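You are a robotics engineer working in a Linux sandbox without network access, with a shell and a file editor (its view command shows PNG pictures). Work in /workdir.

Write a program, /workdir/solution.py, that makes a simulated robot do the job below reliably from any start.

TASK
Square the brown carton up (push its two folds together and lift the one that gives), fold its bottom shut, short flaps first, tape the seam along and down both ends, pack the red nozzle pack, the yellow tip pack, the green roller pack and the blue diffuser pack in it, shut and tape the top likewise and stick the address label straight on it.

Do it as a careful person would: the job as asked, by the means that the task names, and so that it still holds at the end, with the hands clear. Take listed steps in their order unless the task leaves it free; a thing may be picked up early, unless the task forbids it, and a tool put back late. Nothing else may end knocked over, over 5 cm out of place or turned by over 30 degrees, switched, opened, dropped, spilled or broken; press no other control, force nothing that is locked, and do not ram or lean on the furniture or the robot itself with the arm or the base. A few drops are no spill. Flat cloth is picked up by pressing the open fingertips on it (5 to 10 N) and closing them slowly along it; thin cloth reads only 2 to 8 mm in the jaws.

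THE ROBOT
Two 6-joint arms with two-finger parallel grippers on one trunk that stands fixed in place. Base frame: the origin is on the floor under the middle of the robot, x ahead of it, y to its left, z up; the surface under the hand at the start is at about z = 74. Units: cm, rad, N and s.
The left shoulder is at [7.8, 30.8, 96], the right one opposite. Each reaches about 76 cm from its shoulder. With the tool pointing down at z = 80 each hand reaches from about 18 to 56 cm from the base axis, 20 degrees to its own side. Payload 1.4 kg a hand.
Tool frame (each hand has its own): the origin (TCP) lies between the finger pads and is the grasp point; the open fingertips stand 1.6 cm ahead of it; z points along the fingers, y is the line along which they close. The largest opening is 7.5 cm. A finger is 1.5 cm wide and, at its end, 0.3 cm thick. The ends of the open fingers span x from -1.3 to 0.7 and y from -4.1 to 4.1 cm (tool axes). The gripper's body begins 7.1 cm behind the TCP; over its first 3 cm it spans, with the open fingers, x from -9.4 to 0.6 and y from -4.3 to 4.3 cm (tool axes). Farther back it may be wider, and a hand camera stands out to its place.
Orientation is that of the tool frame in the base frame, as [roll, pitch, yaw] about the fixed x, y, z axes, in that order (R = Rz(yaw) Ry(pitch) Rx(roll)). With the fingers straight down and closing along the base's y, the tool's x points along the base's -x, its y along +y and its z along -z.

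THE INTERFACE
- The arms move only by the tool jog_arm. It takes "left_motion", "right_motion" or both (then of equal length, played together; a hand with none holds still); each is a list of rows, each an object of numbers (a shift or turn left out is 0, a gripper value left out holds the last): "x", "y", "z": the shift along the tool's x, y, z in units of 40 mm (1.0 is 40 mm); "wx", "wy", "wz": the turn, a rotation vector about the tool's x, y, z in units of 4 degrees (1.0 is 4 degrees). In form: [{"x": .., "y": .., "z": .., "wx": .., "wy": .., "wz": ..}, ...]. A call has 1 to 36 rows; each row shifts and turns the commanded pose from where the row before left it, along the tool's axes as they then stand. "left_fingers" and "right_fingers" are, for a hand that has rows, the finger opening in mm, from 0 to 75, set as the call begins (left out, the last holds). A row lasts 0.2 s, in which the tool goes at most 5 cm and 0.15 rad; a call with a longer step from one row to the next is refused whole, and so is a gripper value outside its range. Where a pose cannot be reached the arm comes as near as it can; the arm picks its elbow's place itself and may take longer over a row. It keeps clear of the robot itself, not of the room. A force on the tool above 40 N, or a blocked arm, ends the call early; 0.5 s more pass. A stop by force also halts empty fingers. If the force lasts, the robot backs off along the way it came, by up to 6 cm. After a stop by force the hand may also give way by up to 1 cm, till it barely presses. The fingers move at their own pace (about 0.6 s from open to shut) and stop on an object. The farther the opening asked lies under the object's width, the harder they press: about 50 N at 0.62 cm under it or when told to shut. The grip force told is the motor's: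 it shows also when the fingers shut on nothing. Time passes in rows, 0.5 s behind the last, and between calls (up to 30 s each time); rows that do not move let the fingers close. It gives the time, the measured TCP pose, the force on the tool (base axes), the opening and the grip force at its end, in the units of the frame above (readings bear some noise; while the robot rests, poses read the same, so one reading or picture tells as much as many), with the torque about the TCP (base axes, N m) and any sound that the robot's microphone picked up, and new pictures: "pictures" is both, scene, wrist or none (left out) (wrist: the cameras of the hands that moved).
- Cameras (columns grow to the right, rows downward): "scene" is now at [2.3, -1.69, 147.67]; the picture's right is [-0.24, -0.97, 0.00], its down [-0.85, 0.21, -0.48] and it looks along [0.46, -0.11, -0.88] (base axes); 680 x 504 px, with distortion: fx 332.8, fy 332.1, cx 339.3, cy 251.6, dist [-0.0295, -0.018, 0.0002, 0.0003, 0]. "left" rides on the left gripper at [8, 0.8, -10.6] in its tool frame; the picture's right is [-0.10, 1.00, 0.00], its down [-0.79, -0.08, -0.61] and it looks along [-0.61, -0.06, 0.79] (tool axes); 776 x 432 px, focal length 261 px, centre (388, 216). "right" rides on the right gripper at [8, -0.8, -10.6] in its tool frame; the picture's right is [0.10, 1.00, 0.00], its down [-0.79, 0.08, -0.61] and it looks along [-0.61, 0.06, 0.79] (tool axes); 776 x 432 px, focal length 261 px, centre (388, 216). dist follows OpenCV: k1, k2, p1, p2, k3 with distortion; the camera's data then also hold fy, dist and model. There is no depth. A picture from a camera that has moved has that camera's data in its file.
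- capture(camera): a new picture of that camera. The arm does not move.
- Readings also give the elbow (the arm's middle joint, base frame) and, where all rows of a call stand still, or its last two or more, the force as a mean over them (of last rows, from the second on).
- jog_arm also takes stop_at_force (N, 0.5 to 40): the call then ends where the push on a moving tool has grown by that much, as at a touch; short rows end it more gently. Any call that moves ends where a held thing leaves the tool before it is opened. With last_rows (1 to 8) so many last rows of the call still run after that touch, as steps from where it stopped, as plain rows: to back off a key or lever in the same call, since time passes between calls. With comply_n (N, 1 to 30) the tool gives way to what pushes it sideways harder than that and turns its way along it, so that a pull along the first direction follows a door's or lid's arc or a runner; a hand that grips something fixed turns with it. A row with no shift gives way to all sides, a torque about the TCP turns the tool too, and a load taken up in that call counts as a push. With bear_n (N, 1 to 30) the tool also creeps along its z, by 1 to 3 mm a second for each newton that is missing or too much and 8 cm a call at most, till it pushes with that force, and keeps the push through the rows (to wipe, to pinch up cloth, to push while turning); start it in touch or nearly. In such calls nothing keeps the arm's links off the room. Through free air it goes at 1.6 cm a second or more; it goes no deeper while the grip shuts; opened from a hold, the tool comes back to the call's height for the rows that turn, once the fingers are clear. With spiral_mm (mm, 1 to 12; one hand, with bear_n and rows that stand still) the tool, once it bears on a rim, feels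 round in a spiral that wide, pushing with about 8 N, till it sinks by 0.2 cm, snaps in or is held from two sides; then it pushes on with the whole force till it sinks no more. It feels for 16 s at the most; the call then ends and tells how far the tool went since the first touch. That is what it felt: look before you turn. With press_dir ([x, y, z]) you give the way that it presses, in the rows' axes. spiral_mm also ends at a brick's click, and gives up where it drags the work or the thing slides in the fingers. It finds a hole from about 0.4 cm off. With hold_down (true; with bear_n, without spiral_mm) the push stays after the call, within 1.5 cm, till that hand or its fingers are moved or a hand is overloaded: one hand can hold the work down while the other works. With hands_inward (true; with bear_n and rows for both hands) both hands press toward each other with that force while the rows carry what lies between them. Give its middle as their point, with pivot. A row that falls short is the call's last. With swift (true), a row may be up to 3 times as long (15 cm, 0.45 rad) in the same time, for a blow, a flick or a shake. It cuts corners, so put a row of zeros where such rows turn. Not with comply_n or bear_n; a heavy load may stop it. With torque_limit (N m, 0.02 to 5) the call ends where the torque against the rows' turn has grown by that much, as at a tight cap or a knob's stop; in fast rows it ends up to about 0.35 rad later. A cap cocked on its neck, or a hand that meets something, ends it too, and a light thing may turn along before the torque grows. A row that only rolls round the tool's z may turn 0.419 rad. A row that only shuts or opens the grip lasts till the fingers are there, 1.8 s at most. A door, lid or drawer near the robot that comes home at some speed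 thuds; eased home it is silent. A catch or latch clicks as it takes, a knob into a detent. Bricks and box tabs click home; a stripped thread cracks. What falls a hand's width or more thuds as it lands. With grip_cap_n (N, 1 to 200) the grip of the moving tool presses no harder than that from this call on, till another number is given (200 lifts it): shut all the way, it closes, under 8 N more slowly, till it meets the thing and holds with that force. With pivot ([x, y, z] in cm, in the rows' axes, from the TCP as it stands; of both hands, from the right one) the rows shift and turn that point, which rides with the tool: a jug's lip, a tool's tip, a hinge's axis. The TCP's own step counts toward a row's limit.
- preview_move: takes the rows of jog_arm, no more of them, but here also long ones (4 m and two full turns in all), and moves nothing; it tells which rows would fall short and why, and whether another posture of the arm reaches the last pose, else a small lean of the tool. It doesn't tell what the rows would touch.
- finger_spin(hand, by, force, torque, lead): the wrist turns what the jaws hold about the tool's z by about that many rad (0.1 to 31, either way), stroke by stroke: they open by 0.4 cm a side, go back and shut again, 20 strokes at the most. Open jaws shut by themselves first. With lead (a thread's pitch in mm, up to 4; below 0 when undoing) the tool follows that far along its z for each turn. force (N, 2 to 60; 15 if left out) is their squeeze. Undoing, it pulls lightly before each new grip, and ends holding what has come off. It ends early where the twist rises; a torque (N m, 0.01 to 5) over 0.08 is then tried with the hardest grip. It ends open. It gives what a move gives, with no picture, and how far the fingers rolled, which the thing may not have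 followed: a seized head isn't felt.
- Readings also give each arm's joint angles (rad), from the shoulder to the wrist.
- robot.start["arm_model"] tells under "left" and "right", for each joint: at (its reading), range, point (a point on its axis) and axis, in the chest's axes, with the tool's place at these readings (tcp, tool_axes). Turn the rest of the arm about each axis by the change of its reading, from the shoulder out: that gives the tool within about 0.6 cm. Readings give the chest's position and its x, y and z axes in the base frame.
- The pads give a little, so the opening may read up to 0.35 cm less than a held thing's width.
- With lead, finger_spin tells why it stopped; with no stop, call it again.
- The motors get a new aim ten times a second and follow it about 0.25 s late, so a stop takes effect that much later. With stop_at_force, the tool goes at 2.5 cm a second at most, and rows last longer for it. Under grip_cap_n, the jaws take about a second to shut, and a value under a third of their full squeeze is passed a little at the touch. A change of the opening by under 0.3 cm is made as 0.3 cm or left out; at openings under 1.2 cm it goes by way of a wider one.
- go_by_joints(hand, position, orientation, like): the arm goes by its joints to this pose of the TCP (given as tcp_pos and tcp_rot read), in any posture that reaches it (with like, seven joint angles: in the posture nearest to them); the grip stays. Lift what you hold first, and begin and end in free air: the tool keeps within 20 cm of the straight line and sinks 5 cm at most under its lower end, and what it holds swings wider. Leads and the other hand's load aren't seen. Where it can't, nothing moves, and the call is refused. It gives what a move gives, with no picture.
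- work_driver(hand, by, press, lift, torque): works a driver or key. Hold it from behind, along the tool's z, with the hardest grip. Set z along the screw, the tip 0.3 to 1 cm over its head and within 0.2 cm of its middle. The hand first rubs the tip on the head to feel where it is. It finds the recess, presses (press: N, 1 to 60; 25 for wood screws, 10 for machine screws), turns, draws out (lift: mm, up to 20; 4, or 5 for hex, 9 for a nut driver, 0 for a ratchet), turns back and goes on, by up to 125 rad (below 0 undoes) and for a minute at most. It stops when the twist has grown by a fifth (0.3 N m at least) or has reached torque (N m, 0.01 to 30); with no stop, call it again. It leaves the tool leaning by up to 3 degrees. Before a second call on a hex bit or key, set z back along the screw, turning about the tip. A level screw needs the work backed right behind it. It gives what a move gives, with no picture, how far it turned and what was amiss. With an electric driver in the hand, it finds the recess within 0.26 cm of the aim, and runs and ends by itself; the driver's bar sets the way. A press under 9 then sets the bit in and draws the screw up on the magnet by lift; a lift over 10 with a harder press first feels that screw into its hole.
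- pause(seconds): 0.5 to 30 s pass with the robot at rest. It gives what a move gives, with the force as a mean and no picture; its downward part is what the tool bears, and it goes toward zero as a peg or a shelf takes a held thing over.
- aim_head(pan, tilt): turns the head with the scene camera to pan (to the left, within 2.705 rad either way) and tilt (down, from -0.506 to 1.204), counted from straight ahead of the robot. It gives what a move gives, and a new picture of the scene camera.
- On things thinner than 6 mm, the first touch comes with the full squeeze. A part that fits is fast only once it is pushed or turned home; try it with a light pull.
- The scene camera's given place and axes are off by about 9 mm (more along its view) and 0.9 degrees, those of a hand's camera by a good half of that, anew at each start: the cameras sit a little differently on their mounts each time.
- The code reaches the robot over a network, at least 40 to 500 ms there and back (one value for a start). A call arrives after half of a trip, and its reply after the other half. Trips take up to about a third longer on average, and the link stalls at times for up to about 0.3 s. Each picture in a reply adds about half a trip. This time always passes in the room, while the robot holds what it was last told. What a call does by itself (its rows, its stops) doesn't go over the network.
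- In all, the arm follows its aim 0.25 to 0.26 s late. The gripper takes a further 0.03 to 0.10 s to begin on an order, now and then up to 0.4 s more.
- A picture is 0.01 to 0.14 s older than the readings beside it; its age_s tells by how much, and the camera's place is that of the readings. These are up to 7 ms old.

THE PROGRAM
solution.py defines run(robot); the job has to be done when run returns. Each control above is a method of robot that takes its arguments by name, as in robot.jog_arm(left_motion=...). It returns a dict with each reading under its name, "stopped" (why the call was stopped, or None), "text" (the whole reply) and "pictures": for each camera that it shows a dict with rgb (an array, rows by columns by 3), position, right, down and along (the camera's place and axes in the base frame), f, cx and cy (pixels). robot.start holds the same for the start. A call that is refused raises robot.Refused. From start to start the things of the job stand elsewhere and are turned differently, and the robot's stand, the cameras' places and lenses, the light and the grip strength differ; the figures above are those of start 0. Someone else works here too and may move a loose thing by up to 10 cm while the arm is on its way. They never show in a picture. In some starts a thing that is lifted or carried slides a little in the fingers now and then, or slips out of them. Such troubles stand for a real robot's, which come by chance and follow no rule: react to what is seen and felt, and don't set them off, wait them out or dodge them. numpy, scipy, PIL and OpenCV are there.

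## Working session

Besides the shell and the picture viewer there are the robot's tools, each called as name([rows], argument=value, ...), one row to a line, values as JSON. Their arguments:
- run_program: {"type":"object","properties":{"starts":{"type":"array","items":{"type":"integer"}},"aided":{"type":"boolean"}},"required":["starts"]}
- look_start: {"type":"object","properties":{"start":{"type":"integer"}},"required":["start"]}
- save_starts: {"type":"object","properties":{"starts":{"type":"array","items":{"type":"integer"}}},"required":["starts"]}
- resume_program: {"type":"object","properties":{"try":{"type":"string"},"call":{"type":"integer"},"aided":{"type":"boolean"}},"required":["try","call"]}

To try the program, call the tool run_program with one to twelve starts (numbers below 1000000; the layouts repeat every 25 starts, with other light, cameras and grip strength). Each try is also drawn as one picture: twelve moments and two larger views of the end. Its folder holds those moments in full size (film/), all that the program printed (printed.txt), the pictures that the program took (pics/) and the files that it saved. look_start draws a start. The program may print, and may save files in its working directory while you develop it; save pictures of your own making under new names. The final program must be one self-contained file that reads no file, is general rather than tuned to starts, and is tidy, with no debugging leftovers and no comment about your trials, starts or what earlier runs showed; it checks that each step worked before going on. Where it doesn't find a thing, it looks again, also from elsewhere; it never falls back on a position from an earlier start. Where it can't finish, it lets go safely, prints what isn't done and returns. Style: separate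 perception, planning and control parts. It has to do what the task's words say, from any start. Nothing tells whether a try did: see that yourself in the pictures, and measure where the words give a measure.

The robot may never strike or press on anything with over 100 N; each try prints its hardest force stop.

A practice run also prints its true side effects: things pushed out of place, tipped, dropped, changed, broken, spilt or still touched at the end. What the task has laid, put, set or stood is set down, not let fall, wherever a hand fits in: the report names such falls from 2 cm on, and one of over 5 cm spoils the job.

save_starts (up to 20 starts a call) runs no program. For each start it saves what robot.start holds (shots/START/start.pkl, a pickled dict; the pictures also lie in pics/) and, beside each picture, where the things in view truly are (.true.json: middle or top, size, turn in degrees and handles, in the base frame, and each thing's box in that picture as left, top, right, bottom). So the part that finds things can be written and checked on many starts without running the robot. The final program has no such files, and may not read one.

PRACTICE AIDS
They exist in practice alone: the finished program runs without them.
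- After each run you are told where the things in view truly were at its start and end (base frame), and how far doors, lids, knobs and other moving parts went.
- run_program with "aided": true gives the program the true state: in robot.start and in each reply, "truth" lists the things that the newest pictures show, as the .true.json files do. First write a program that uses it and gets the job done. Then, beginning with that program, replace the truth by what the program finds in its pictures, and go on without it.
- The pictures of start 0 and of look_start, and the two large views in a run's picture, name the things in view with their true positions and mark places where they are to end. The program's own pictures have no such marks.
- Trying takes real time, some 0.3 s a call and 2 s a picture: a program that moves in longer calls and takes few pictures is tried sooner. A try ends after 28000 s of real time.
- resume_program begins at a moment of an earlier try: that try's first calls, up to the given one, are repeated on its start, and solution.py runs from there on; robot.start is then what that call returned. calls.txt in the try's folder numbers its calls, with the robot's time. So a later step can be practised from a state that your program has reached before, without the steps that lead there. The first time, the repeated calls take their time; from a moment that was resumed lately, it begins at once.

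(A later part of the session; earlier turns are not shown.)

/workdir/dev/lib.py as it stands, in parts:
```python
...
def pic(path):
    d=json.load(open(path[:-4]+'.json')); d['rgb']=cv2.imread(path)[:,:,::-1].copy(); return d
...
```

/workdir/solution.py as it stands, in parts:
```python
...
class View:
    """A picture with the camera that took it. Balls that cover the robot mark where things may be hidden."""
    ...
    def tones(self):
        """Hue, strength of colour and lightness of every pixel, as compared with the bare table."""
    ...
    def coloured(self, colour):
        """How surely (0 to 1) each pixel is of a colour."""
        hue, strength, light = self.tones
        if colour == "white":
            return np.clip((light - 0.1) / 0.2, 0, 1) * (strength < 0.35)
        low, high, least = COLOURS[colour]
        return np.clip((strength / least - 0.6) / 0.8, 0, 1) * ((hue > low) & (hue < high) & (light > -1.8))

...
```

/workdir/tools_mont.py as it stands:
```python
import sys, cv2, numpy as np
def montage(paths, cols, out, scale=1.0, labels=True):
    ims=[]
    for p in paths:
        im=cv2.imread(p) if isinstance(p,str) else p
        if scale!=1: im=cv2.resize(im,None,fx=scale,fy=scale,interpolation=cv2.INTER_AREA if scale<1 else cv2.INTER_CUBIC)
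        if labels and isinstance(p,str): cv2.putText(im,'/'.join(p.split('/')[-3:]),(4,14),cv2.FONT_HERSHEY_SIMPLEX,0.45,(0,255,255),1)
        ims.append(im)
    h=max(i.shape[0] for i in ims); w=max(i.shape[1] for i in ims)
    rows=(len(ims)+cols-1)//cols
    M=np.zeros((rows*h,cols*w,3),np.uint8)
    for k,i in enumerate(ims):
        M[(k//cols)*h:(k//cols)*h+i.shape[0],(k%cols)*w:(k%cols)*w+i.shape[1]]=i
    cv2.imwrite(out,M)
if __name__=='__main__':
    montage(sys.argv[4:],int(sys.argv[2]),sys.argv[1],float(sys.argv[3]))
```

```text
truly, at the end (base frame, cm): red nozzle pack middle [40.4, -11.4, 76.0], turned -92.0 degrees; yellow tip pack middle [46.9, -19.4, 76.1], turned 86.0 degrees; green roller pack middle [39.8, -18.5, 76.3], turned -4.0 degrees; blue diffuser pack middle [47.7, -12.1, 76.0], turned -94.0 degrees; address label middle [43.3, -12.3, 84.5], turned 178.0 degrees; brown carton right wall middle [42.6, -23.2, 79.2], turned to 88.4 degrees (shut 90.0, open 0.0); brown carton right top flap middle [42.8, -19.4, 83.9], turned to 90.1 degrees (shut 90.0, open 0.0); red tape gun middle [54.0, -53.5, 76.9], turned 10.0 degrees; brown carton back top flap middle [39.4, -12.0, 84.3], turned to 90.2 degrees (shut 90.0, open 0.0); brown carton right bottom flap middle [42.8, -19.4, 74.5], turned to 89.7 degrees (shut 90.0, open 0.0)
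truly, parts that move: brown carton front bottom flap turns from 90 (shut) to 0 (open) degrees: 0 at the start, 0 to 90.6 on the way, 90 at the end; brown carton back bottom flap turns from 90 (shut) to 0 (open) degrees: 0 at the start, -15.7 to 90.8 on the way, 90 at the end; brown carton left bottom flap turns from 90 (shut) to 0 (open) degrees: 0 at the start, 0 to 162 on the way, 89.7 at the end; brown carton back wall turns from 90 (shut) to 0 (open) degrees: 178 at the start, 45 to 178 on the way, 91.6 at the end; brown carton left wall turns from 90 (shut) to 0 (open) degrees: 2 at the start, 2 to 135 on the way, 88.4 at the end; brown carton front top flap turns from 90 (shut) to 0 (open) degrees: 0 at the start, -14.2 to 90.4 on the way, 90.3 at the end; brown carton left top flap turns from 90 (shut) to 0 (open) degrees: 0 at the start, 0 to 158.8 on the way, 96.5 at the end; brown carton back top flap turns from 90 (shut) to 0 (open) degrees: 0 at the start, -21.5 to 90.4 on the way, 90.2 at the end
The carton is packed, taped and labelled.

start 402: the program ran to its end; ended at 1307 s after 514 calls; force stops 0; side effects: none; picture: runs/125_start402/film.png
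truly, at the start (base frame, cm): brown carton middle [45.6, -16.2, 74.2], turned -69.0 degrees; red nozzle pack middle [37.4, 7.6, 75.5], turned -107.0 degrees; brown carton inside top [41.5, -17.8, 81.8], turned -69.0 degrees; yellow tip pack middle [46.6, 3.6, 75.4], turned 39.0 degrees; green roller pack middle [45.5, 16.4, 75.6], turned -167.0 degrees; blue diffuser pack middle [56.9, 10.3, 75.5], turned -8.0 degrees; address label middle [67.9, 3.1, 81.5], turned -77.0 degrees; brown carton left bottom flap middle [36.4, -16.0, 74.8], turned to 0.0 degrees (shut 90.0, open 0.0); brown carton front bottom flap middle [37.4, -19.4, 74.2], turned to 0.0 degrees (shut 90.0, open 0.0); brown carton left wall middle [44.3, -12.9, 74.8], turned to 2.0 degrees (shut 90.0, open 0.0); brown carton back bottom flap middle [42.8, -33.4, 75.1], turned to 0.0 degrees (shut 90.0, open 0.0); brown carton left top flap middle [52.3, -9.8, 74.8], turned to 0.0 degrees (shut 90.0, open 0.0); brown carton front top flap middle [53.9, -13.0, 74.2], turned to 0.0 degrees (shut 90.0, open 0.0); brown carton back wall middle [51.1, -30.1, 75.1], turned to 178.0 degrees (shut 90.0, open 0.0); brown carton back top flap middle [59.4, -26.9, 75.1], turned to 0.0 degrees (shut 90.0, open 0.0); label feeder middle [70.4, 3.7, 77.7], turned -77.0 degrees
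truly, at the end (base frame, cm): brown carton middle [48.9, -18.3, 79.2], turned -46.0 degrees; red nozzle pack middle [41.7, -25.5, 76.2], turned 135.0 degrees; yellow tip pack middle [51.7, -26.4, 76.1], turned -44.0 degrees; green roller pack middle [46.0, -30.6, 76.3], turned 44.0 degrees; blue diffuser pack middle [46.6, -20.7, 76.0], turned -45.0 degrees; address label middle [43.6, -24.2, 84.5], turned -136.0 degrees; brown carton back wall middle [38.3, -29.4, 79.2], turned to 92.6 degrees (shut 90.0, open 0.0); brown carton back top flap middle [41.0, -26.7, 84.3], turned to 90.2 degrees (shut 90.0, open 0.0); brown carton right top flap middle [48.6, -29.2, 83.9], turned to 90.0 degrees (shut 90.0, open 0.0); brown carton back bottom flap middle [41.0, -26.7, 74.2], turned to 90.0 degrees (shut 90.0, open 0.0); brown carton left top flap middle [38.6, -18.4, 83.4], turned to 97.4 degrees (shut 90.0, open 0.0); brown carton right wall middle [51.4, -31.9, 79.2], turned to 87.4 degrees (shut 90.0, open 0.0); brown carton front top flap middle [46.2, -20.9, 84.3], turned to 90.3 degrees (shut 90.0, open 0.0); brown carton right bottom flap middle [48.6, -29.2, 74.5], turned to 89.7 degrees (shut 90.0, open 0.0); brown carton left wall middle [35.8, -15.8, 79.2], turned to 87.4 degrees (shut 90.0, open 0.0)
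truly, parts that move: brown carton left bottom flap turns from 90 (shut) to 0 (open) degrees: 0 at the start, 0 to 161.3 on the way, 89.7 at the end; brown carton front bottom flap turns from 90 (shut) to 0 (open) degrees: 0 at the start, 0 to 90.5 on the way, 90 at the end; brown carton left wall turns from 90 (shut) to 0 (open) degrees: 2 at the start, 2 to 135 on the way, 87.4 at the end; brown carton back bottom flap turns from 90 (shut) to 0 (open) degrees: 0 at the start, -16.8 to 90.8 on the way, 90 at the end; brown carton left top flap turns from 90 (shut) to 0 (open) degrees: 0 at the start, 0 to 160.4 on the way, 97.4 at the end; brown carton front top flap turns from 90 (shut) to 0 (open) degrees: 0 at the start, -12.5 to 90.3 on the way, 90.3 at the end; brown carton back wall turns from 90 (shut) to 0 (open) degrees: 178 at the start, 45 to 178 on the way, 92.6 at the end; brown carton back top flap turns from 90 (shut) to 0 (open) degrees: 0 at the start, -20.2 to 90.3 on the way, 90.2 at the end
The carton is packed, taped and labelled.

start 403: the program ran to its end; ended at 1385 s after 532 calls; force stops 0; side effects: none; picture: runs/125_start403/film.png
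truly, at the start (base frame, cm): brown carton middle [38.7, -19.5, 74.2], turned -80.0 degrees; red nozzle pack middle [55.0, -3.6, 75.5], turned 16.0 degrees; brown carton inside top [34.3, -20.3, 81.8], turned -80.0 degrees; yellow tip pack middle [34.5, -1.4, 75.4], turned 147.0 degrees; green roller pack middle [42.4, -2.2, 75.6], turned 8.0 degrees; blue diffuser pack middle [45.7, 17.2, 75.5], turned 76.0 degrees; address label middle [66.6, 5.0, 81.5], turned -67.0 degrees; brown carton front bottom flap middle [29.9, -21.1, 74.2], turned to 0.0 degrees (shut 90.0, open 0.0); brown carton left bottom flap middle [29.7, -17.6, 74.8], turned to 0.0 degrees (shut 90.0, open 0.0); brown carton back bottom flap middle [32.6, -35.8, 75.1], turned to 0.0 degrees (shut 90.0, open 0.0); brown carton left wall middle [38.0, -16.0, 74.8], turned to 2.0 degrees (shut 90.0, open 0.0); brown carton back wall middle [41.4, -34.2, 75.1], turned to 178.0 degrees (shut 90.0, open 0.0); brown carton left top flap middle [46.4, -14.5, 74.8], turned to 0.0 degrees (shut 90.0, open 0.0); brown carton front top flap middle [47.4, -17.9, 74.2], turned to 0.0 degrees (shut 90.0, open 0.0); brown carton back top flap middle [50.1, -32.6, 75.1], turned to 0.0 degrees (shut 90.0, open 0.0)
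truly, at the end (base frame, cm): brown carton middle [48.9, -20.2, 79.2], turned -62.0 degrees; red nozzle pack middle [39.7, -24.9, 76.0], turned -62.0 degrees; yellow tip pack middle [49.4, -28.7, 76.1], turned -60.0 degrees; green roller pack middle [42.7, -31.2, 76.3], turned 28.0 degrees; address label middle [42.1, -24.1, 84.5], turned -152.0 degrees; brown carton back wall middle [35.5, -27.9, 79.2], turned to 91.7 degrees (shut 90.0, open 0.0); brown carton back top flap middle [38.9, -26.1, 84.3], turned to 90.1 degrees (shut 90.0, open 0.0); brown carton right top flap middle [45.6, -30.6, 83.9], turned to 90.0 degrees (shut 90.0, open 0.0); brown carton right wall middle [47.5, -33.9, 79.2], turned to 88.3 degrees (shut 90.0, open 0.0); brown carton right bottom flap middle [45.6, -30.6, 74.5], turned to 89.7 degrees (shut 90.0, open 0.0); brown carton front top flap middle [45.5, -22.0, 84.3], turned to 90.3 degrees (shut 90.0, open 0.0); brown carton left top flap middle [38.8, -17.5, 83.4], turned to 97.7 degrees (shut 90.0, open 0.0); brown carton left wall middle [36.9, -14.2, 79.2], turned to 88.3 degrees (shut 90.0, open 0.0)
truly, parts that move: brown carton front bottom flap turns from 90 (shut) to 0 (open) degrees: 0 at the start, -1.6 to 90.5 on the way, 90 at the end; brown carton left bottom flap turns from 90 (shut) to 0 (open) degrees: 0 at the start, 0 to 161.1 on the way, 89.7 at the end; brown carton back bottom flap turns from 90 (shut) to 0 (open) degrees: 0 at the start, -16.4 to 90.5 on the way, 90 at the end; brown carton left wall turns from 90 (shut) to 0 (open) degrees: 2 at the start, 2 to 135 on the way, 88.3 at the end; brown carton back wall turns from 90 (shut) to 0 (open) degrees: 178 at the start, 45 to 178 on the way, 91.7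 at the end; brown carton left top flap turns from 90 (shut) to 0 (open) degrees: 0 at the start, 0 to 160.8 on the way, 97.7 at the end; brown carton front top flap turns from 90 (shut) to 0 (open) degrees: 0 at the start, -12.1 to 90.5 on the way, 90.3 at the end; brown carton back top flap turns from 90 (shut) to 0 (open) degrees: 0 at the start, -21.1 to 90.4 on the way, 90.1 at the end
The carton is packed, taped and labelled.

start 405: the program ran to its end; ended at 1393 s after 513 calls; force stops 0; side effects: none; picture: runs/125_start405/film.png
truly, at the start (base frame, cm): brown carton middle [43.0, -13.4, 74.2], turned -96.0 degrees; red nozzle pack middle [39.0, 21.1, 75.5], turned -96.0 degrees; brown carton inside top [38.5, -13.0, 81.8], turned -96.0 degrees; yellow tip pack middle [34.0, 10.4, 75.4], turned -117.0 degrees; green roller pack middle [51.1, 8.7, 75.6], turned 92.0 degrees; blue diffuser pack middle [47.7, 25.8, 75.5], turned -115.0 degrees; address label middle [67.2, 13.6, 81.5], turned -99.0 degrees; brown carton left bottom flap middle [34.9, -9.1, 74.8], turned to 0.0 degrees (shut 90.0, open 0.0); brown carton front bottom flap middle [34.1, -12.5, 74.2], turned to 0.0 degrees (shut 90.0, open 0.0); brown carton left wall middle [43.3, -9.9, 74.8], turned to 2.0 degrees (shut 90.0, open 0.0); brown carton back bottom flap middle [32.7, -27.5, 75.1], turned to 0.0 degrees (shut 90.0, open 0.0); brown carton left top flap middle [51.8, -10.7, 74.8], turned to 0.0 degrees (shut 90.0, open 0.0); brown carton back wall middle [41.5, -28.3, 75.1], turned to 178.0 degrees (shut 90.0, open 0.0); brown carton front top flap middle [51.8, -14.3, 74.2], turned to 0.0 degrees (shut 90.0, open 0.0); brown carton back top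 flap middle [50.4, -29.2, 75.1], turned to 0.0 degrees (shut 90.0, open 0.0)
truly, at the end (base frame, cm): red nozzle pack middle [37.9, -11.5, 76.0], turned -90.0 degrees; yellow tip pack middle [44.7, -18.8, 76.1], turned 90.0 degrees; green roller pack middle [37.7, -18.8, 76.3], turned -2.0 degrees; blue diffuser pack middle [45.2, -11.8, 76.0], turned 90.0 degrees; address label middle [40.7, -12.1, 84.5], turned 179.0 degrees; brown carton right wall middle [40.4, -23.1, 79.2], turned to 88.3 degrees (shut 90.0, open 0.0); brown carton right top flap middle [40.4, -19.3, 83.9], turned to 90.0 degrees (shut 90.0, open 0.0); brown carton right bottom flap middle [40.4, -19.3, 74.5], turned to 89.7 degrees (shut 90.0, open 0.0); brown carton back top flap middle [36.9, -12.0, 84.3], turned to 90.1 degrees (shut 90.0, open 0.0); brown carton back wall middle [33.1, -11.8, 79.2], turned to 91.7 degrees (shut 90.0, open 0.0)
truly, parts that move: brown carton left bottom flap turns from 90 (shut) to 0 (open) degrees: 0 at the start, 0 to 162.1 on the way, 89.7 at the end; brown carton front bottom flap turns from 90 (shut) to 0 (open) degrees: 0 at the start, -0.7 to 90.5 on the way, 90 at the end; brown carton left wall turns from 90 (shut) to 0 (open) degrees: 2 at the start, 2 to 135 on the way, 88.3 at the end; brown carton back bottom flap turns from 90 (shut) to 0 (open) degrees: 0 at the start, -9.2 to 90.7 on the way, 90 at the end; brown carton left top flap turns from 90 (shut) to 0 (open) degrees: 0 at the start, 0 to 160.4 on the way, 97.4 at the end; brown carton back wall turns from 90 (shut) to 0 (open) degrees: 178 at the start, 45 to 178 on the way, 91.7 at the end; brown carton front top flap turns from 90 (shut) to 0 (open) degrees: 0 at the start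, -13.2 to 90.4 on the way, 90.3 at the end; brown carton back top flap turns from 90 (shut) to 0 (open) degrees: 0 at the start, -24.7 to 90.4 on the way, 90.1 at the end
The carton is packed, taped and labelled.

start 406: the program ran to its end; ended at 1223 s after 518 calls; force stops 0; side effects: none; picture: runs/125_start406/film.png
truly, at the start (base frame, cm): brown carton middle [44.1, -27.9, 74.2], turned -75.0 degrees; red nozzle pack middle [40.5, -5.5, 75.5], turned -46.0 degrees; brown carton inside top [39.8, -29.1, 81.8], turned -75.0 degrees; yellow tip pack middle [48.8, 20.5, 75.4], turned -120.0 degrees; green roller pack middle [51.9, -3.3, 75.6], turned -78.0 degrees; blue diffuser pack middle [58.0, 7.0, 75.5], turned -93.0 degrees; address label middle [70.0, 1.4, 81.5], turned -124.0 degrees; brown carton left bottom flap middle [35.0, -26.7, 74.8], turned to 0.0 degrees (shut 90.0, open 0.0); brown carton front bottom flap middle [35.5, -30.2, 74.2], turned to 0.0 degrees (shut 90.0, open 0.0); brown carton left wall middle [43.2, -24.5, 74.8], turned to 2.0 degrees (shut 90.0, open 0.0); brown carton left top flap middle [51.4, -22.3, 74.8], turned to 0.0 degrees (shut 90.0, open 0.0); brown carton back bottom flap middle [39.4, -44.7, 75.1], turned to 0.0 degrees (shut 90.0, open 0.0); brown carton front top flap middle [52.7, -25.6, 74.2], turned to 0.0 degrees (shut 90.0, open 0.0); brown carton back wall middle [47.9, -42.4, 75.1], turned to 178.0 degrees (shut 90.0, open 0.0); brown carton back top flap middle [56.5, -40.1, 75.1], turned to 0.0 degrees (shut 90.0, open 0.0)
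truly, at the end (base frame, cm): brown carton middle [50.1, -12.4, 79.2], turned -94.0 degrees; red nozzle pack middle [40.2, -11.7, 76.2], turned 86.0 degrees; yellow tip pack middle [46.1, -19.7, 76.1], turned 86.0 degrees; green roller pack middle [39.0, -18.4, 76.3], turned 175.0 degrees; address label middle [42.4, -12.5, 84.5], turned 176.0 degrees; brown carton right wall middle [41.7, -23.3, 79.2], turned to 88.3 degrees (shut 90.0, open 0.0); brown carton right top flap middle [41.9, -19.4, 83.9], turned to 90.0 degrees (shut 90.0, open 0.0); brown carton right bottom flap middle [41.9, -19.4, 74.5], turned to 89.7 degrees (shut 90.0, open 0.0); brown carton back top flap middle [38.6, -12.0, 84.3], turned to 90.2 degrees (shut 90.0, open 0.0); brown carton back wall middle [34.8, -11.8, 79.2], turned to 91.7 degrees (shut 90.0, open 0.0)
truly, parts that move: brown carton left bottom flap turns from 90 (shut) to 0 (open) degrees: 0 at the start, 0 to 161.2 on the way, 89.7 at the end; brown carton front bottom flap turns from 90 (shut) to 0 (open) degrees: 0 at the start, -1.5 to 90.6 on the way, 90 at the end; brown carton left wall turns from 90 (shut) to 0 (open) degrees: 2 at the start, 2 to 135 on the way, 88.3 at the end; brown carton left top flap turns from 90 (shut) to 0 (open) degrees: 0 at the start, -0.1 to 158.2 on the way, 96.1 at the end; brown carton back bottom flap turns from 90 (shut) to 0 (open) degrees: 0 at the start, -15 to 90.8 on the way, 90 at the end; brown carton front top flap turns from 90 (shut) to 0 (open) degrees: 0 at the start, -14.3 to 90.4 on the way, 90.3 at the end; brown carton back wall turns from 90 (shut) to 0 (open) degrees: 178 at the start, 45 to 178 on the way, 91.7 at the end; brown carton back top flap turns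 from 90 (shut) to 0 (open) degrees: 0 at the start, -21.8 to 90.4 on the way, 90.2 at the end
The carton is packed, taped and labelled.

start 409: the program ran to its end; ended at 864 s after 400 calls; force stops 0; side effects: none; picture: runs/125_start409/film.png
truly, at the start (base frame, cm): brown carton middle [49.3, -23.9, 74.2], turned -88.0 degrees; red nozzle pack middle [42.9, -2.6, 75.5], turned 29.0 degrees; brown carton inside top [44.8, -24.0, 81.8], turned -88.0 degrees; yellow tip pack middle [59.0, -1.7, 75.4], turned -5.0 degrees; green roller pack middle [70.2, -3.0, 75.6], turned 174.0 degrees; blue diffuser pack middle [42.8, 22.8, 75.5], turned 62.0 degrees; address label middle [58.0, 14.9, 81.5], turned -103.0 degrees; brown carton left bottom flap middle [40.7, -20.6, 74.8], turned to 0.0 degrees (shut 90.0, open 0.0); brown carton front bottom flap middle [40.4, -24.2, 74.2], turned to 0.0 degrees (shut 90.0, open 0.0); brown carton left wall middle [49.2, -20.4, 74.8], turned to 2.0 degrees (shut 90.0, open 0.0); brown carton back bottom flap middle [40.8, -39.1, 75.1], turned to 0.0 degrees (shut 90.0, open 0.0); brown carton back wall middle [49.7, -38.9, 75.1], turned to 178.0 degrees (shut 90.0, open 0.0); brown carton left top flap middle [57.7, -20.1, 74.8], turned to 0.0 degrees (shut 90.0, open 0.0); brown carton front top flap middle [58.1, -23.6, 74.2], turned to 0.0 degrees (shut 90.0, open 0.0); brown carton back top flap middle [58.6, -38.6, 75.1], turned to 0.0 degrees (shut 90.0, open 0.0)
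truly, at the end (base frame, cm): brown carton middle [49.7, -12.9, 79.2], turned -91.0 degrees; yellow tip pack middle [45.9, -20.2, 76.1], turned -89.0 degrees; blue diffuser pack middle [51.7, 17.9, 75.5], turned 11.0 degrees; address label middle [58.0, 14.9, 81.5], turned -103.0 degrees; brown carton right top flap middle [41.8, -24.0, 87.7], turned to -0.0 degrees (shut 90.0, open 0.0); brown carton right wall middle [41.8, -24.0, 79.2], turned to 89.2 degrees (shut 90.0, open 0.0); brown carton back top flap middle [34.4, -12.7, 88.1], turned to 0.6 degrees (shut 90.0, open 0.0); red tape gun middle [54.6, -56.3, 76.9], turned 32.0 degrees; brown carton right bottom flap middle [41.8, -20.2, 74.6], turned to 90.0 degrees (shut 90.0, open 0.0); brown carton back wall middle [34.3, -12.7, 79.2], turned to 90.8 degrees (shut 90.0, open 0.0)
truly, parts that move: brown carton left bottom flap turns from 90 (shut) to 0 (open) degrees: 0 at the start, 0 to 161.6 on the way, 90 at the end; brown carton front bottom flap turns from 90 (shut) to 0 (open) degrees: 0 at the start, -0.4 to 90.8 on the way, 90.3 at the end; brown carton left wall turns from 90 (shut) to 0 (open) degrees: 2 at the start, 2 to 135 on the way, 89.2 at the end; brown carton back bottom flap turns from 90 (shut) to 0 (open) degrees: 0 at the start, -16.2 to 90.8 on the way, 90.3 at the end; brown carton back wall turns from 90 (shut) to 0 (open) degrees: 178 at the start, 45 to 178 on the way, 90.8 at the end; brown carton left top flap turns from 90 (shut) to 0 (open) degrees: 0 at the start, 0 to 0.1 on the way, 0 at the end; brown carton front top flap turns from 90 (shut) to 0 (open) degrees: 0 at the start, -1.3 to 2 on the way, 0.4 at the end; brown carton back top flap turns from 90 (shut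) to 0 (open) degrees: 0 at the start, -0.1 to 0.6 on the way, 0.6 at the end
Stopped because a pack can be neither taken nor pulled. Not done: packing the blue pack, folding its top shut, taping its top, putting the tape gun back, sticking the label on.
```

```bash
cd /workdir && cat > dev/chk125.py <<'E'
from lib import *
from PIL import Image, ImageDraw
ss=[322,323,324,400,401,402,403,405,406,304,316]
ims=[]
for s in ss:
    d=f'/workdir/runs/125_start{s}/pics/'
    fs=sorted(glob.glob(d+'*_scene.png'))
    im=Image.open(fs[-1]).convert('RGB').crop((250,130,530,350)).resize((420,330),Image.LANCZOS)
    ImageDraw.Draw(im).text((4,4),str(s),fill=(255,0,0)); ims.append(im)
im=Image.open(sorted(glob.glob('/workdir/runs/125_start409/pics/*_scene.png'))[-1]).convert('RGB').crop((170,130,450,350)).resize((420,330),Image.LANCZOS)
ImageDraw.Draw(im).text((4,4),'409',fill=(255,0,0)); ims.append(im)
out=Image.new('RGB',(1680,990))
for i,im in enumerate(ims): out.paste(im,((i%4)*420,(i//4)*330))
out.save('/workdir/dev/ends125.png')
E
cd dev && python3 chk125.py; cd ..; grep -n "def taped_share" -A22 src/b_perception.py; grep -n "TAPE_DOWN =" src/*.py; tail -40 runs/125_start409/calls.txt | tr '\n' ';'; ls runs/125_start304 runs/125_start409/film; head -c 600 runs/125_start304/pics/$(ls runs/125_start304/pics | grep json | tail -1)
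```

```text
516:def taped_share(view, box, top):
517-    """How much of the seam shows tape on both of its sides, and how far (up to 4 cm) the tape runs down the end that faces the robot."""
518-    hue, strength, _ = view.tones
519-    redness = strength * np.cos(np.radians(hue))
520-
521-    def redder(points, beside):
522-        return view.sample(redness, np.array(points)) > 1.18 * np.median(view.sample(redness, np.array(beside)))
523-
524-    along = np.arange(-10.5, 10.6, 0.5)
525-    seam = redder([[spot(box, x, y, top) for y in along] for x in (-0.8, 0.8)], [[spot(box, x, y, top) for y in along] for x in (-6, 6)])
526-    down = np.arange(0.5, 4.1, 0.5)
527-    end = redder([[spot(box, 0, HALF_LENGTH, top - z) for z in down]], [[spot(box, x, HALF_LENGTH, top - z) for z in down] for x in (-5.5, 5.5)])
528-    return seam.all(axis=0).mean(), 0.5 * end.sum()
529-
530-
531-def find_stuck_label(view, box):
532-    """The label on the box's top; the values are its place and yaw."""
533-    def shape(values):
534-        return [label_shape(values)[0] + UP * (UPRIGHT - FEEDER_HEIGHT)]
535-
536-    white = cv2.morphologyEx(view.coloured("white"), cv2.MORPH_CLOSE, np.ones((5, 5)))
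537-    guesses = [(*spot(box, x, y, 0)[:2], yaw_of(box.R) - 90 + turn) for x in (-2, 0, 2) for y in (-3, 0, 3) for turn in (-20, 0, 20)]
538-    return fit_outline(view, (2 * white - 1).astype(np.float32), shape, guesses, (0.7, 0.7, 4.0), 2.0)
src/c_poses.py:473:TAPE_DOWN = {BOTTOM_UP: 5.2, UPRIGHT: 4.5}
361 820.6 s jog_arm;362 824.5 s jog_arm;363 825.9 s jog_arm;364 828.5 s jog_arm;365 829.3 s go_by_joints;366 830.2 s jog_arm;367 833.8 s jog_arm;368 833.9 s capture;369 834.0 s capture;370 834.2 s capture;371 838.5 s jog_arm;372 839.2 s jog_arm;373 840.0 s jog_arm;374 840.0 s capture;375 842.5 s jog_arm;376 845.5 s jog_arm;377 847.4 s jog_arm;378 847.5 s capture;379 849.0 s jog_arm;380 852.8 s jog_arm;381 852.9 s capture;382 853.1 s capture;383 853.2 s capture;384 854.7 s jog_arm;385 855.5 s jog_arm;386 855.6 s capture;387 855.7 s capture;388 855.9 s capture;389 857.5 s jog_arm;390 858.3 s jog_arm;391 858.4 s capture;392 858.5 s capture;393 858.7 s capture;394 860.4 s jog_arm;395 861.1 s jog_arm;396 861.2 s capture;397 861.4 s capture;398 861.5 s capture;399 863.0 s jog_arm;400 863.8 s jog_arm;runs/125_start304:
calls.txt
film
film.png
pics
printed.txt
solution.py

runs/125_start409/film:
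00_0s.png
01_178s.png
02_352s.png
03_531s.png
04_642s.png
05_700s.png
06_769s.png
07_834s.png
08_853s.png
09_856s.png
10_859s.png
11_864s.png
{"position": [3.06, 0.01, 148.2], "right": [0.0009, -1.0, 0.0], "down": [-0.8412, -0.0008, -0.5408], "along": [0.5408, 0.0005, -0.8412], "f": 371.0, "cx": 339.3, "cy": 251.6, "fy": 370.2, "dist": [-0.0295, -0.018, 0.0002, 0.0003, 0], "model": "radial", "age_s": 0.041}
```

View /workdir/dev/ends125.png

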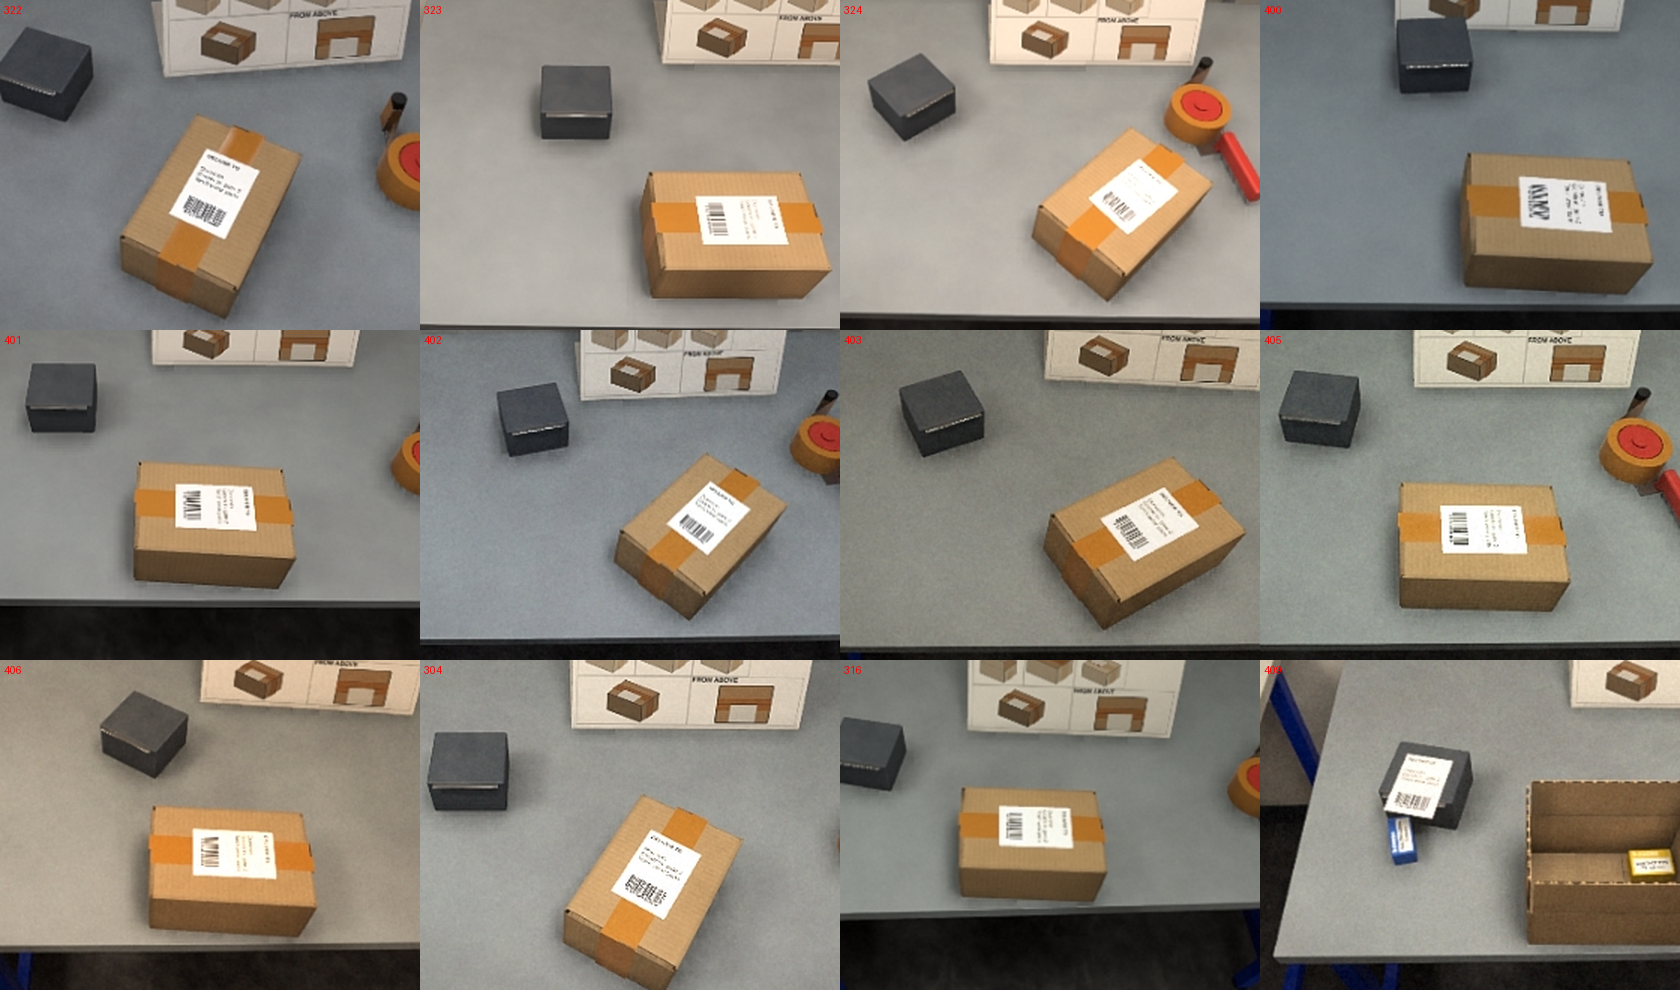

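View /workdir/runs/125_start409/film.png

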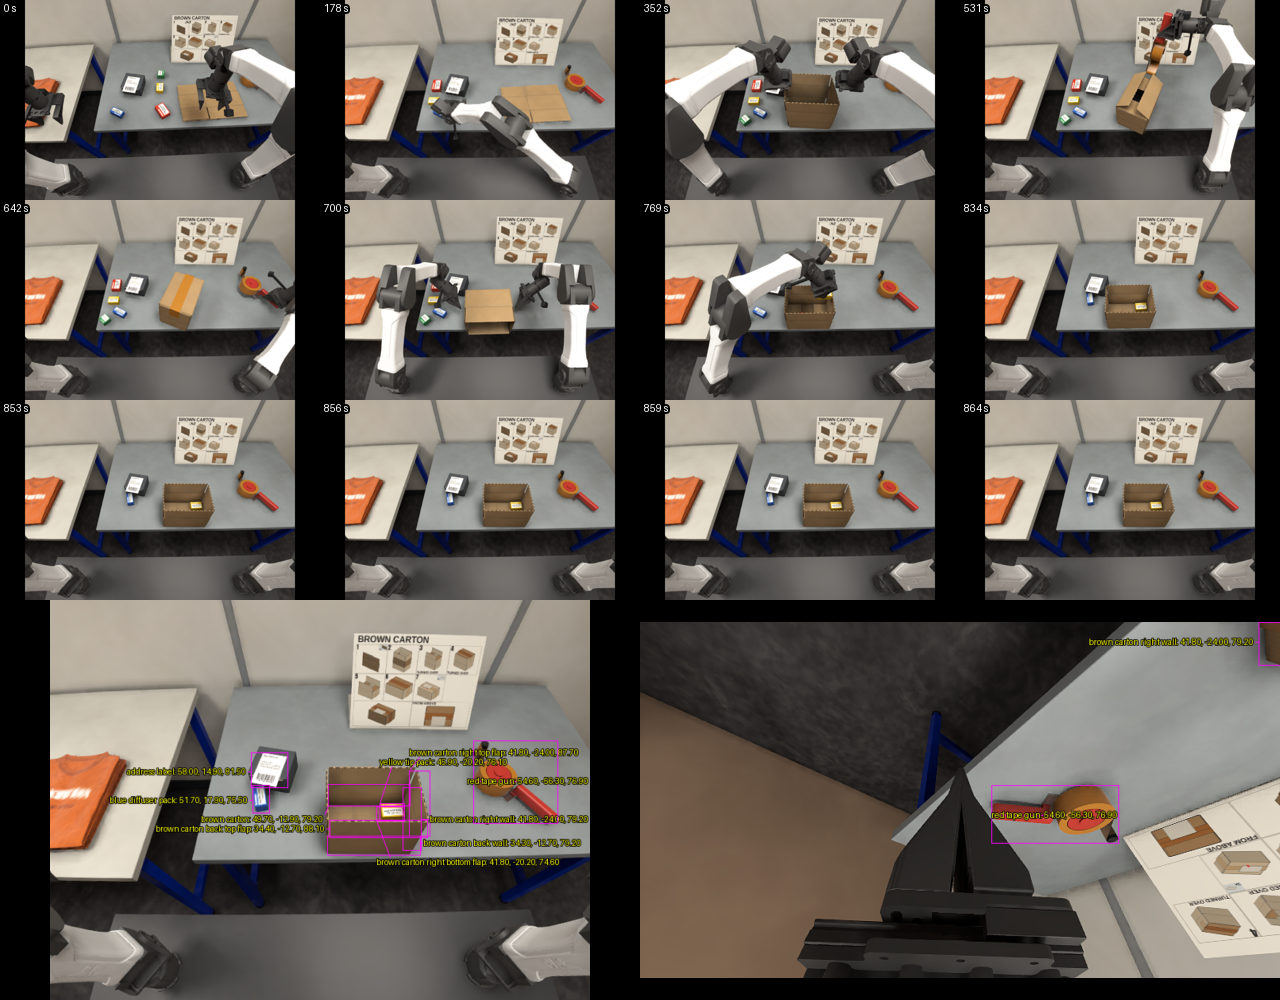

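```bash
cd /workdir && cat > dev/chk125b.py <<'E'
from lib import *
from PIL import Image, ImageDraw
ss=[322,323,324,400,401,402,403,405,406,304,316]
ims=[]
for s in ss:
    d=f'/workdir/runs/125_start{s}/'
    fs=sorted(glob.glob(d+'pics/*_scene.png'))
    best=None
    for f in fs[int(len(fs)*0.35):int(len(fs)*0.72)]:
        p=pic(f); v=View(p,np.zeros(6))
        a=(v.coloured('tape')>0.5)[130:380,250:470].sum()+0.0
        card=(v.coloured('card')>0.5)[130:380,250:470].sum()
        dark=((v.tones[2]<-0.9)[130:300,250:470]).sum()
        sc=a-0.5*dark
        if best is None or sc>best[0]: best=sc,f
    im=Image.open(best[1]).convert('RGB').crop((230,130,510,350)).resize((420,330),Image.LANCZOS)
    ImageDraw.Draw(im).text((4,4),f'{s} {best[1][-13:-10]}',fill=(255,0,0)); ims.append(im)
    print(s,[l.split()[0]+'@'+l.split()[1] for l in open(d+'calls.txt') if 'go_by_joints' in l])
out=Image.new('RGB',(1680,990))
for i,im in enumerate(ims): out.paste(im,((i%4)*420,(i//4)*330))
out.save('/workdir/dev/bottom125.png')
d='/workdir/runs/125_start409/'
print([l.strip() for l in open(d+'calls.txt')][345:368])
fs=sorted(glob.glob(d+'pics/*.png'))[-32:-16]
out=Image.new('RGB',(1600,1000))
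for i,f in enumerate(fs):
    im=Image.open(f).convert('RGB'); im=(im.crop((120,110,480,335)) if 'scene' in f else im).resize((400,250),Image.LANCZOS)
    ImageDraw.Draw(im).text((4,4),f[-14:],fill=(255,0,0)); out.paste(im,((i%4)*400,(i//4)*250))
out.save('/workdir/dev/seq409.png')
E
cd dev && python3 chk125b.py; cd ..; cmp solution.py runs/125_start409/solution.py && echo "solution.py is the file that was run"
```

```text
322 []
323 []
324 ['139@401.3', '140@402.4']
400 []
401 []
402 []
403 []
405 []
406 []
304 ['309@850.1']
316 []
['346 786.8 s jog_arm', '347 790.2 s jog_arm', '348 792.7 s jog_arm', '349 797.0 s jog_arm', '350 797.8 s jog_arm', '351 797.9 s capture', '352 801.8 s jog_arm', '353 803.3 s jog_arm', '354 804.7 s jog_arm', '355 808.1 s jog_arm', '356 808.2 s capture', '357 816.6 s jog_arm', '358 817.9 s jog_arm', '359 818.9 s jog_arm', '360 818.9 s capture', '361 820.6 s jog_arm', '362 824.5 s jog_arm', '363 825.9 s jog_arm', '364 828.5 s jog_arm', '365 829.3 s go_by_joints', '366 830.2 s jog_arm', '367 833.8 s jog_arm', '368 833.9 s capture']
solution.py is the file that was run
```

View /workdir/dev/bottom125.png

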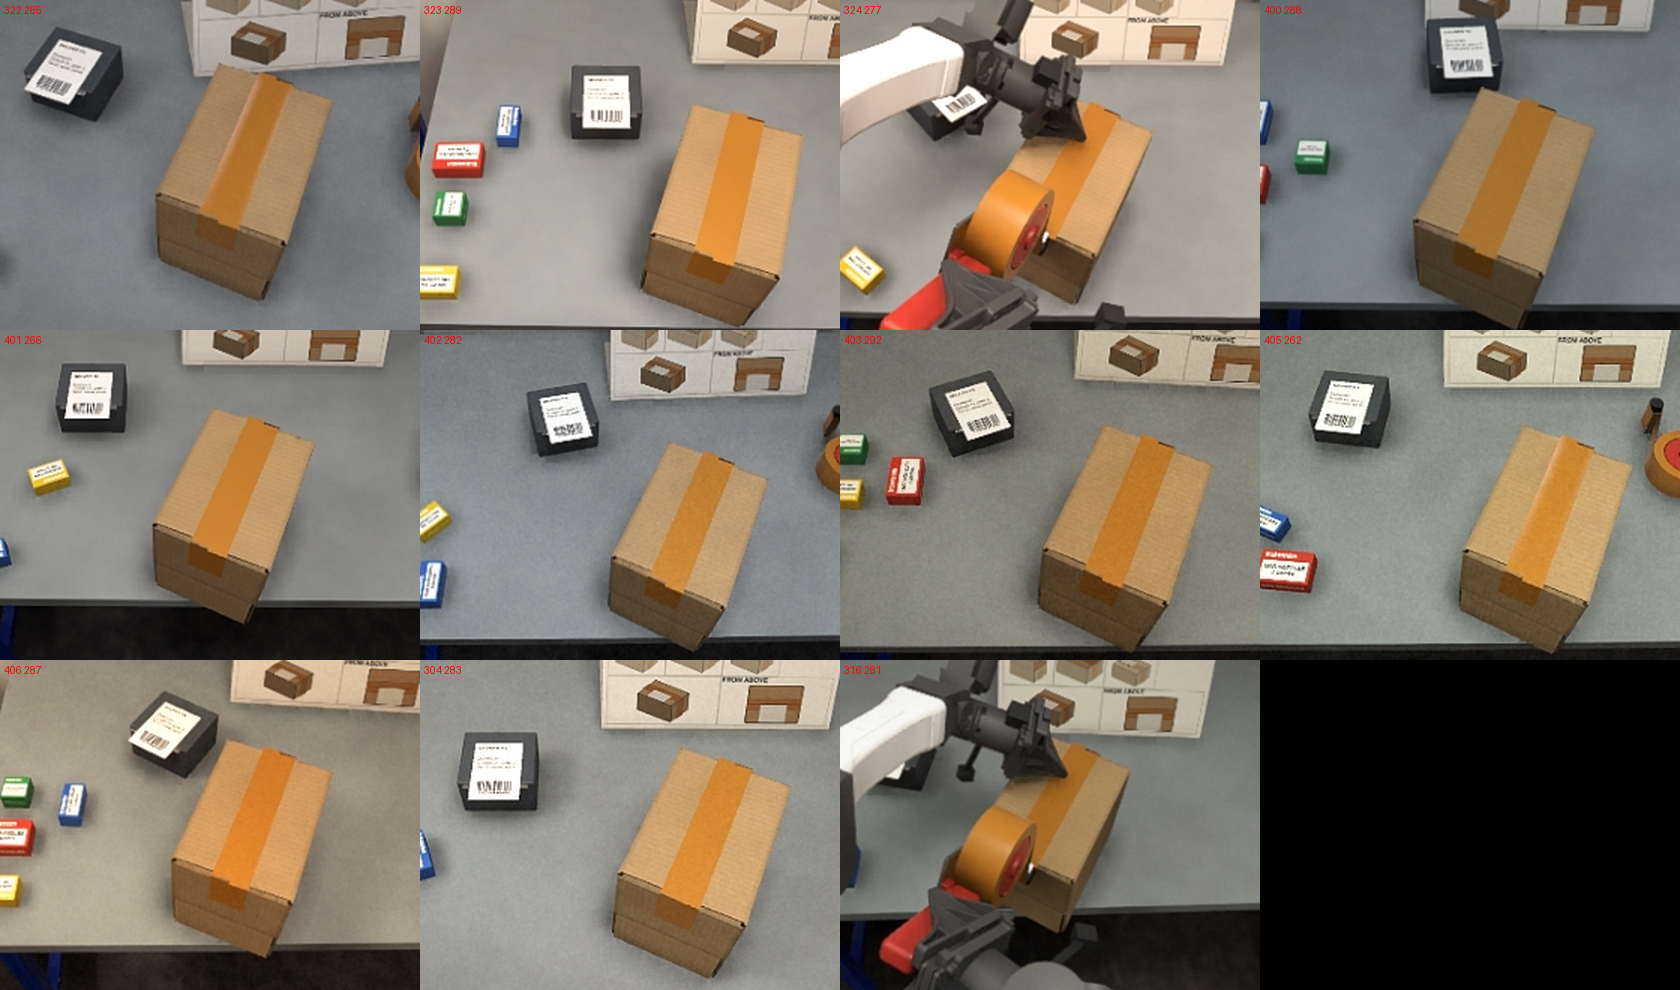

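View /workdir/dev/seq409.png

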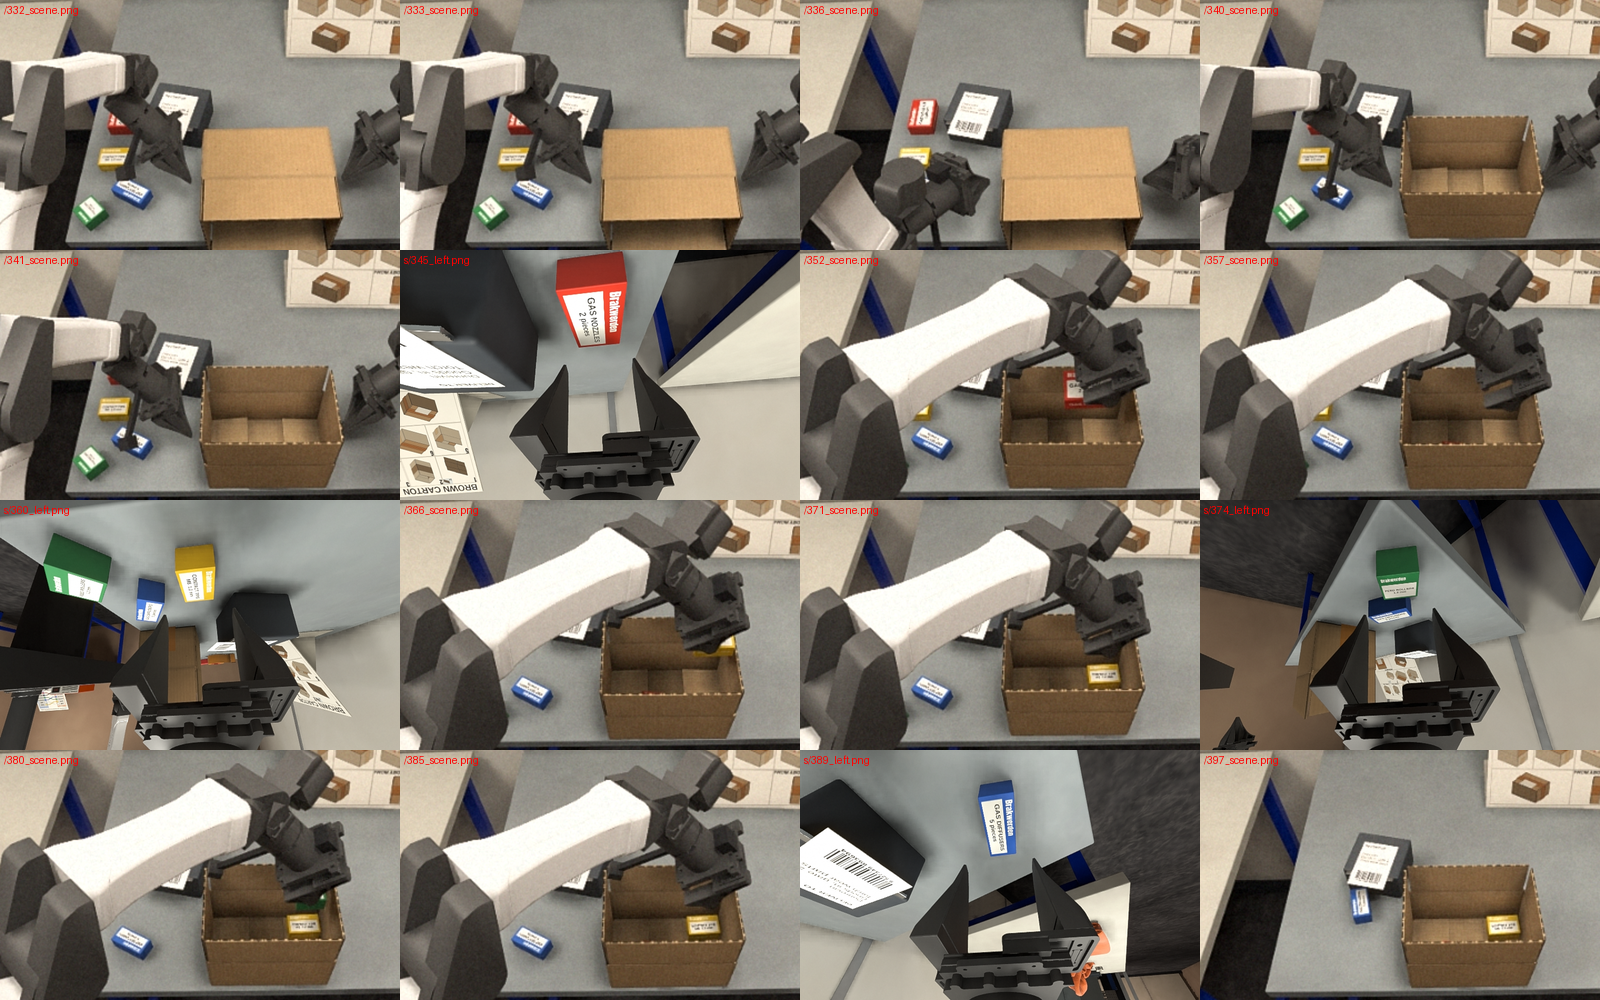

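```bash
cd /workdir && python3 - <<'E'
from PIL import Image, ImageDraw
import glob
out=Image.new('RGB',(1600,1000)); k=0
for s,n in ((304,309),(324,139)):
    d=f'runs/125_start{s}/'
    L=[l.split() for l in open(d+'calls.txt')]
    print(s,' '.join(f'{l[0]}:{l[1]}:{l[3]}' for l in L[n-12:n+8]))
    shots=[int(l[0]) for l in L if l[3] in('capture','aim_head')]
    fs=sorted(f for f in glob.glob(d+'pics/*.png') if not f.split('/')[-1].startswith('000'))
    i=sum(c<n for c in shots); print(len(shots),len(fs))
    for f in fs[i-3:i+5]:
        im=Image.open(f).convert('RGB'); im=(im.crop((130,90,610,390)) if 'scene' in f else im).resize((400,250),Image.LANCZOS)
        ImageDraw.Draw(im).text((4,4),f'{s} {f[-13:]}',fill=(255,0,0)); out.paste(im,((k%4)*400,(k//4)*250)); k+=1
out.save('dev/stops125.png')
E
sed -n 1,22p solution.py; grep -n "^# ===\|^# ---" solution.py | head -20
```

```text
304 298:819.2:jog_arm 299:823.5:jog_arm 300:824.2:capture 301:833.2:jog_arm 302:836.1:jog_arm 303:837.6:jog_arm 304:838.0:capture 305:840.3:jog_arm 306:843.9:jog_arm 307:845.8:jog_arm 308:848.8:jog_arm 309:850.1:go_by_joints 310:851.2:jog_arm 311:854.9:jog_arm 312:855.5:capture 313:856.3:capture 314:857.3:capture 315:861.7:jog_arm 316:863.3:jog_arm 317:863.8:capture
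118 118
324 128:375.5:capture 129:384.5:jog_arm 130:386.0:jog_arm 131:387.3:jog_arm 132:387.6:capture 133:391.7:jog_arm 134:393.3:jog_arm 135:394.7:jog_arm 136:396.2:jog_arm 137:397.7:jog_arm 138:400.1:jog_arm 139:401.3:go_by_joints 140:402.4:go_by_joints 141:403.4:jog_arm 142:405.6:jog_arm 143:413.7:jog_arm 144:415.0:jog_arm 145:415.4:capture 146:416.0:capture 147:416.7:capture
117 117
import contextlib
import functools
import itertools
import math
from collections import namedtuple

import cv2
import numpy as np
from scipy import optimize
from scipy.spatial.transform import Rotation

# =====================================================================================================================
# Geometry: frames, the arms' kinematics and the sizes of the things. Lengths are in cm, angles in degrees unless said.
# =====================================================================================================================

AHEAD, LEFT, UP = np.eye(3)
TABLE = 74.0
SIDES = ("left", "right")
INWARD = {"left": -1.0, "right": 1.0}

Pose = namedtuple("Pose", "p R")
Block = namedtuple("Block", "centre R half")
12:# =====================================================================================================================
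14:# =====================================================================================================================
355:# =====================================================================================================================
357:# =====================================================================================================================
915:# =====================================================================================================================
917:# =====================================================================================================================
1048:# --- The flat carton ---
1166:# --- The open tube, which a squeeze on its walls would shear: it is stood up by its upper long flap, and shifted by two corners ---
1222:# --- Squeezing the box between two fingertips; a frame then stands for the point between them ---
1290:# --- The flaps ---
1375:# --- The packs ---
1508:# --- The tape gun ---
1698:# --- The label ---
1756:# =====================================================================================================================
1758:# =====================================================================================================================
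```

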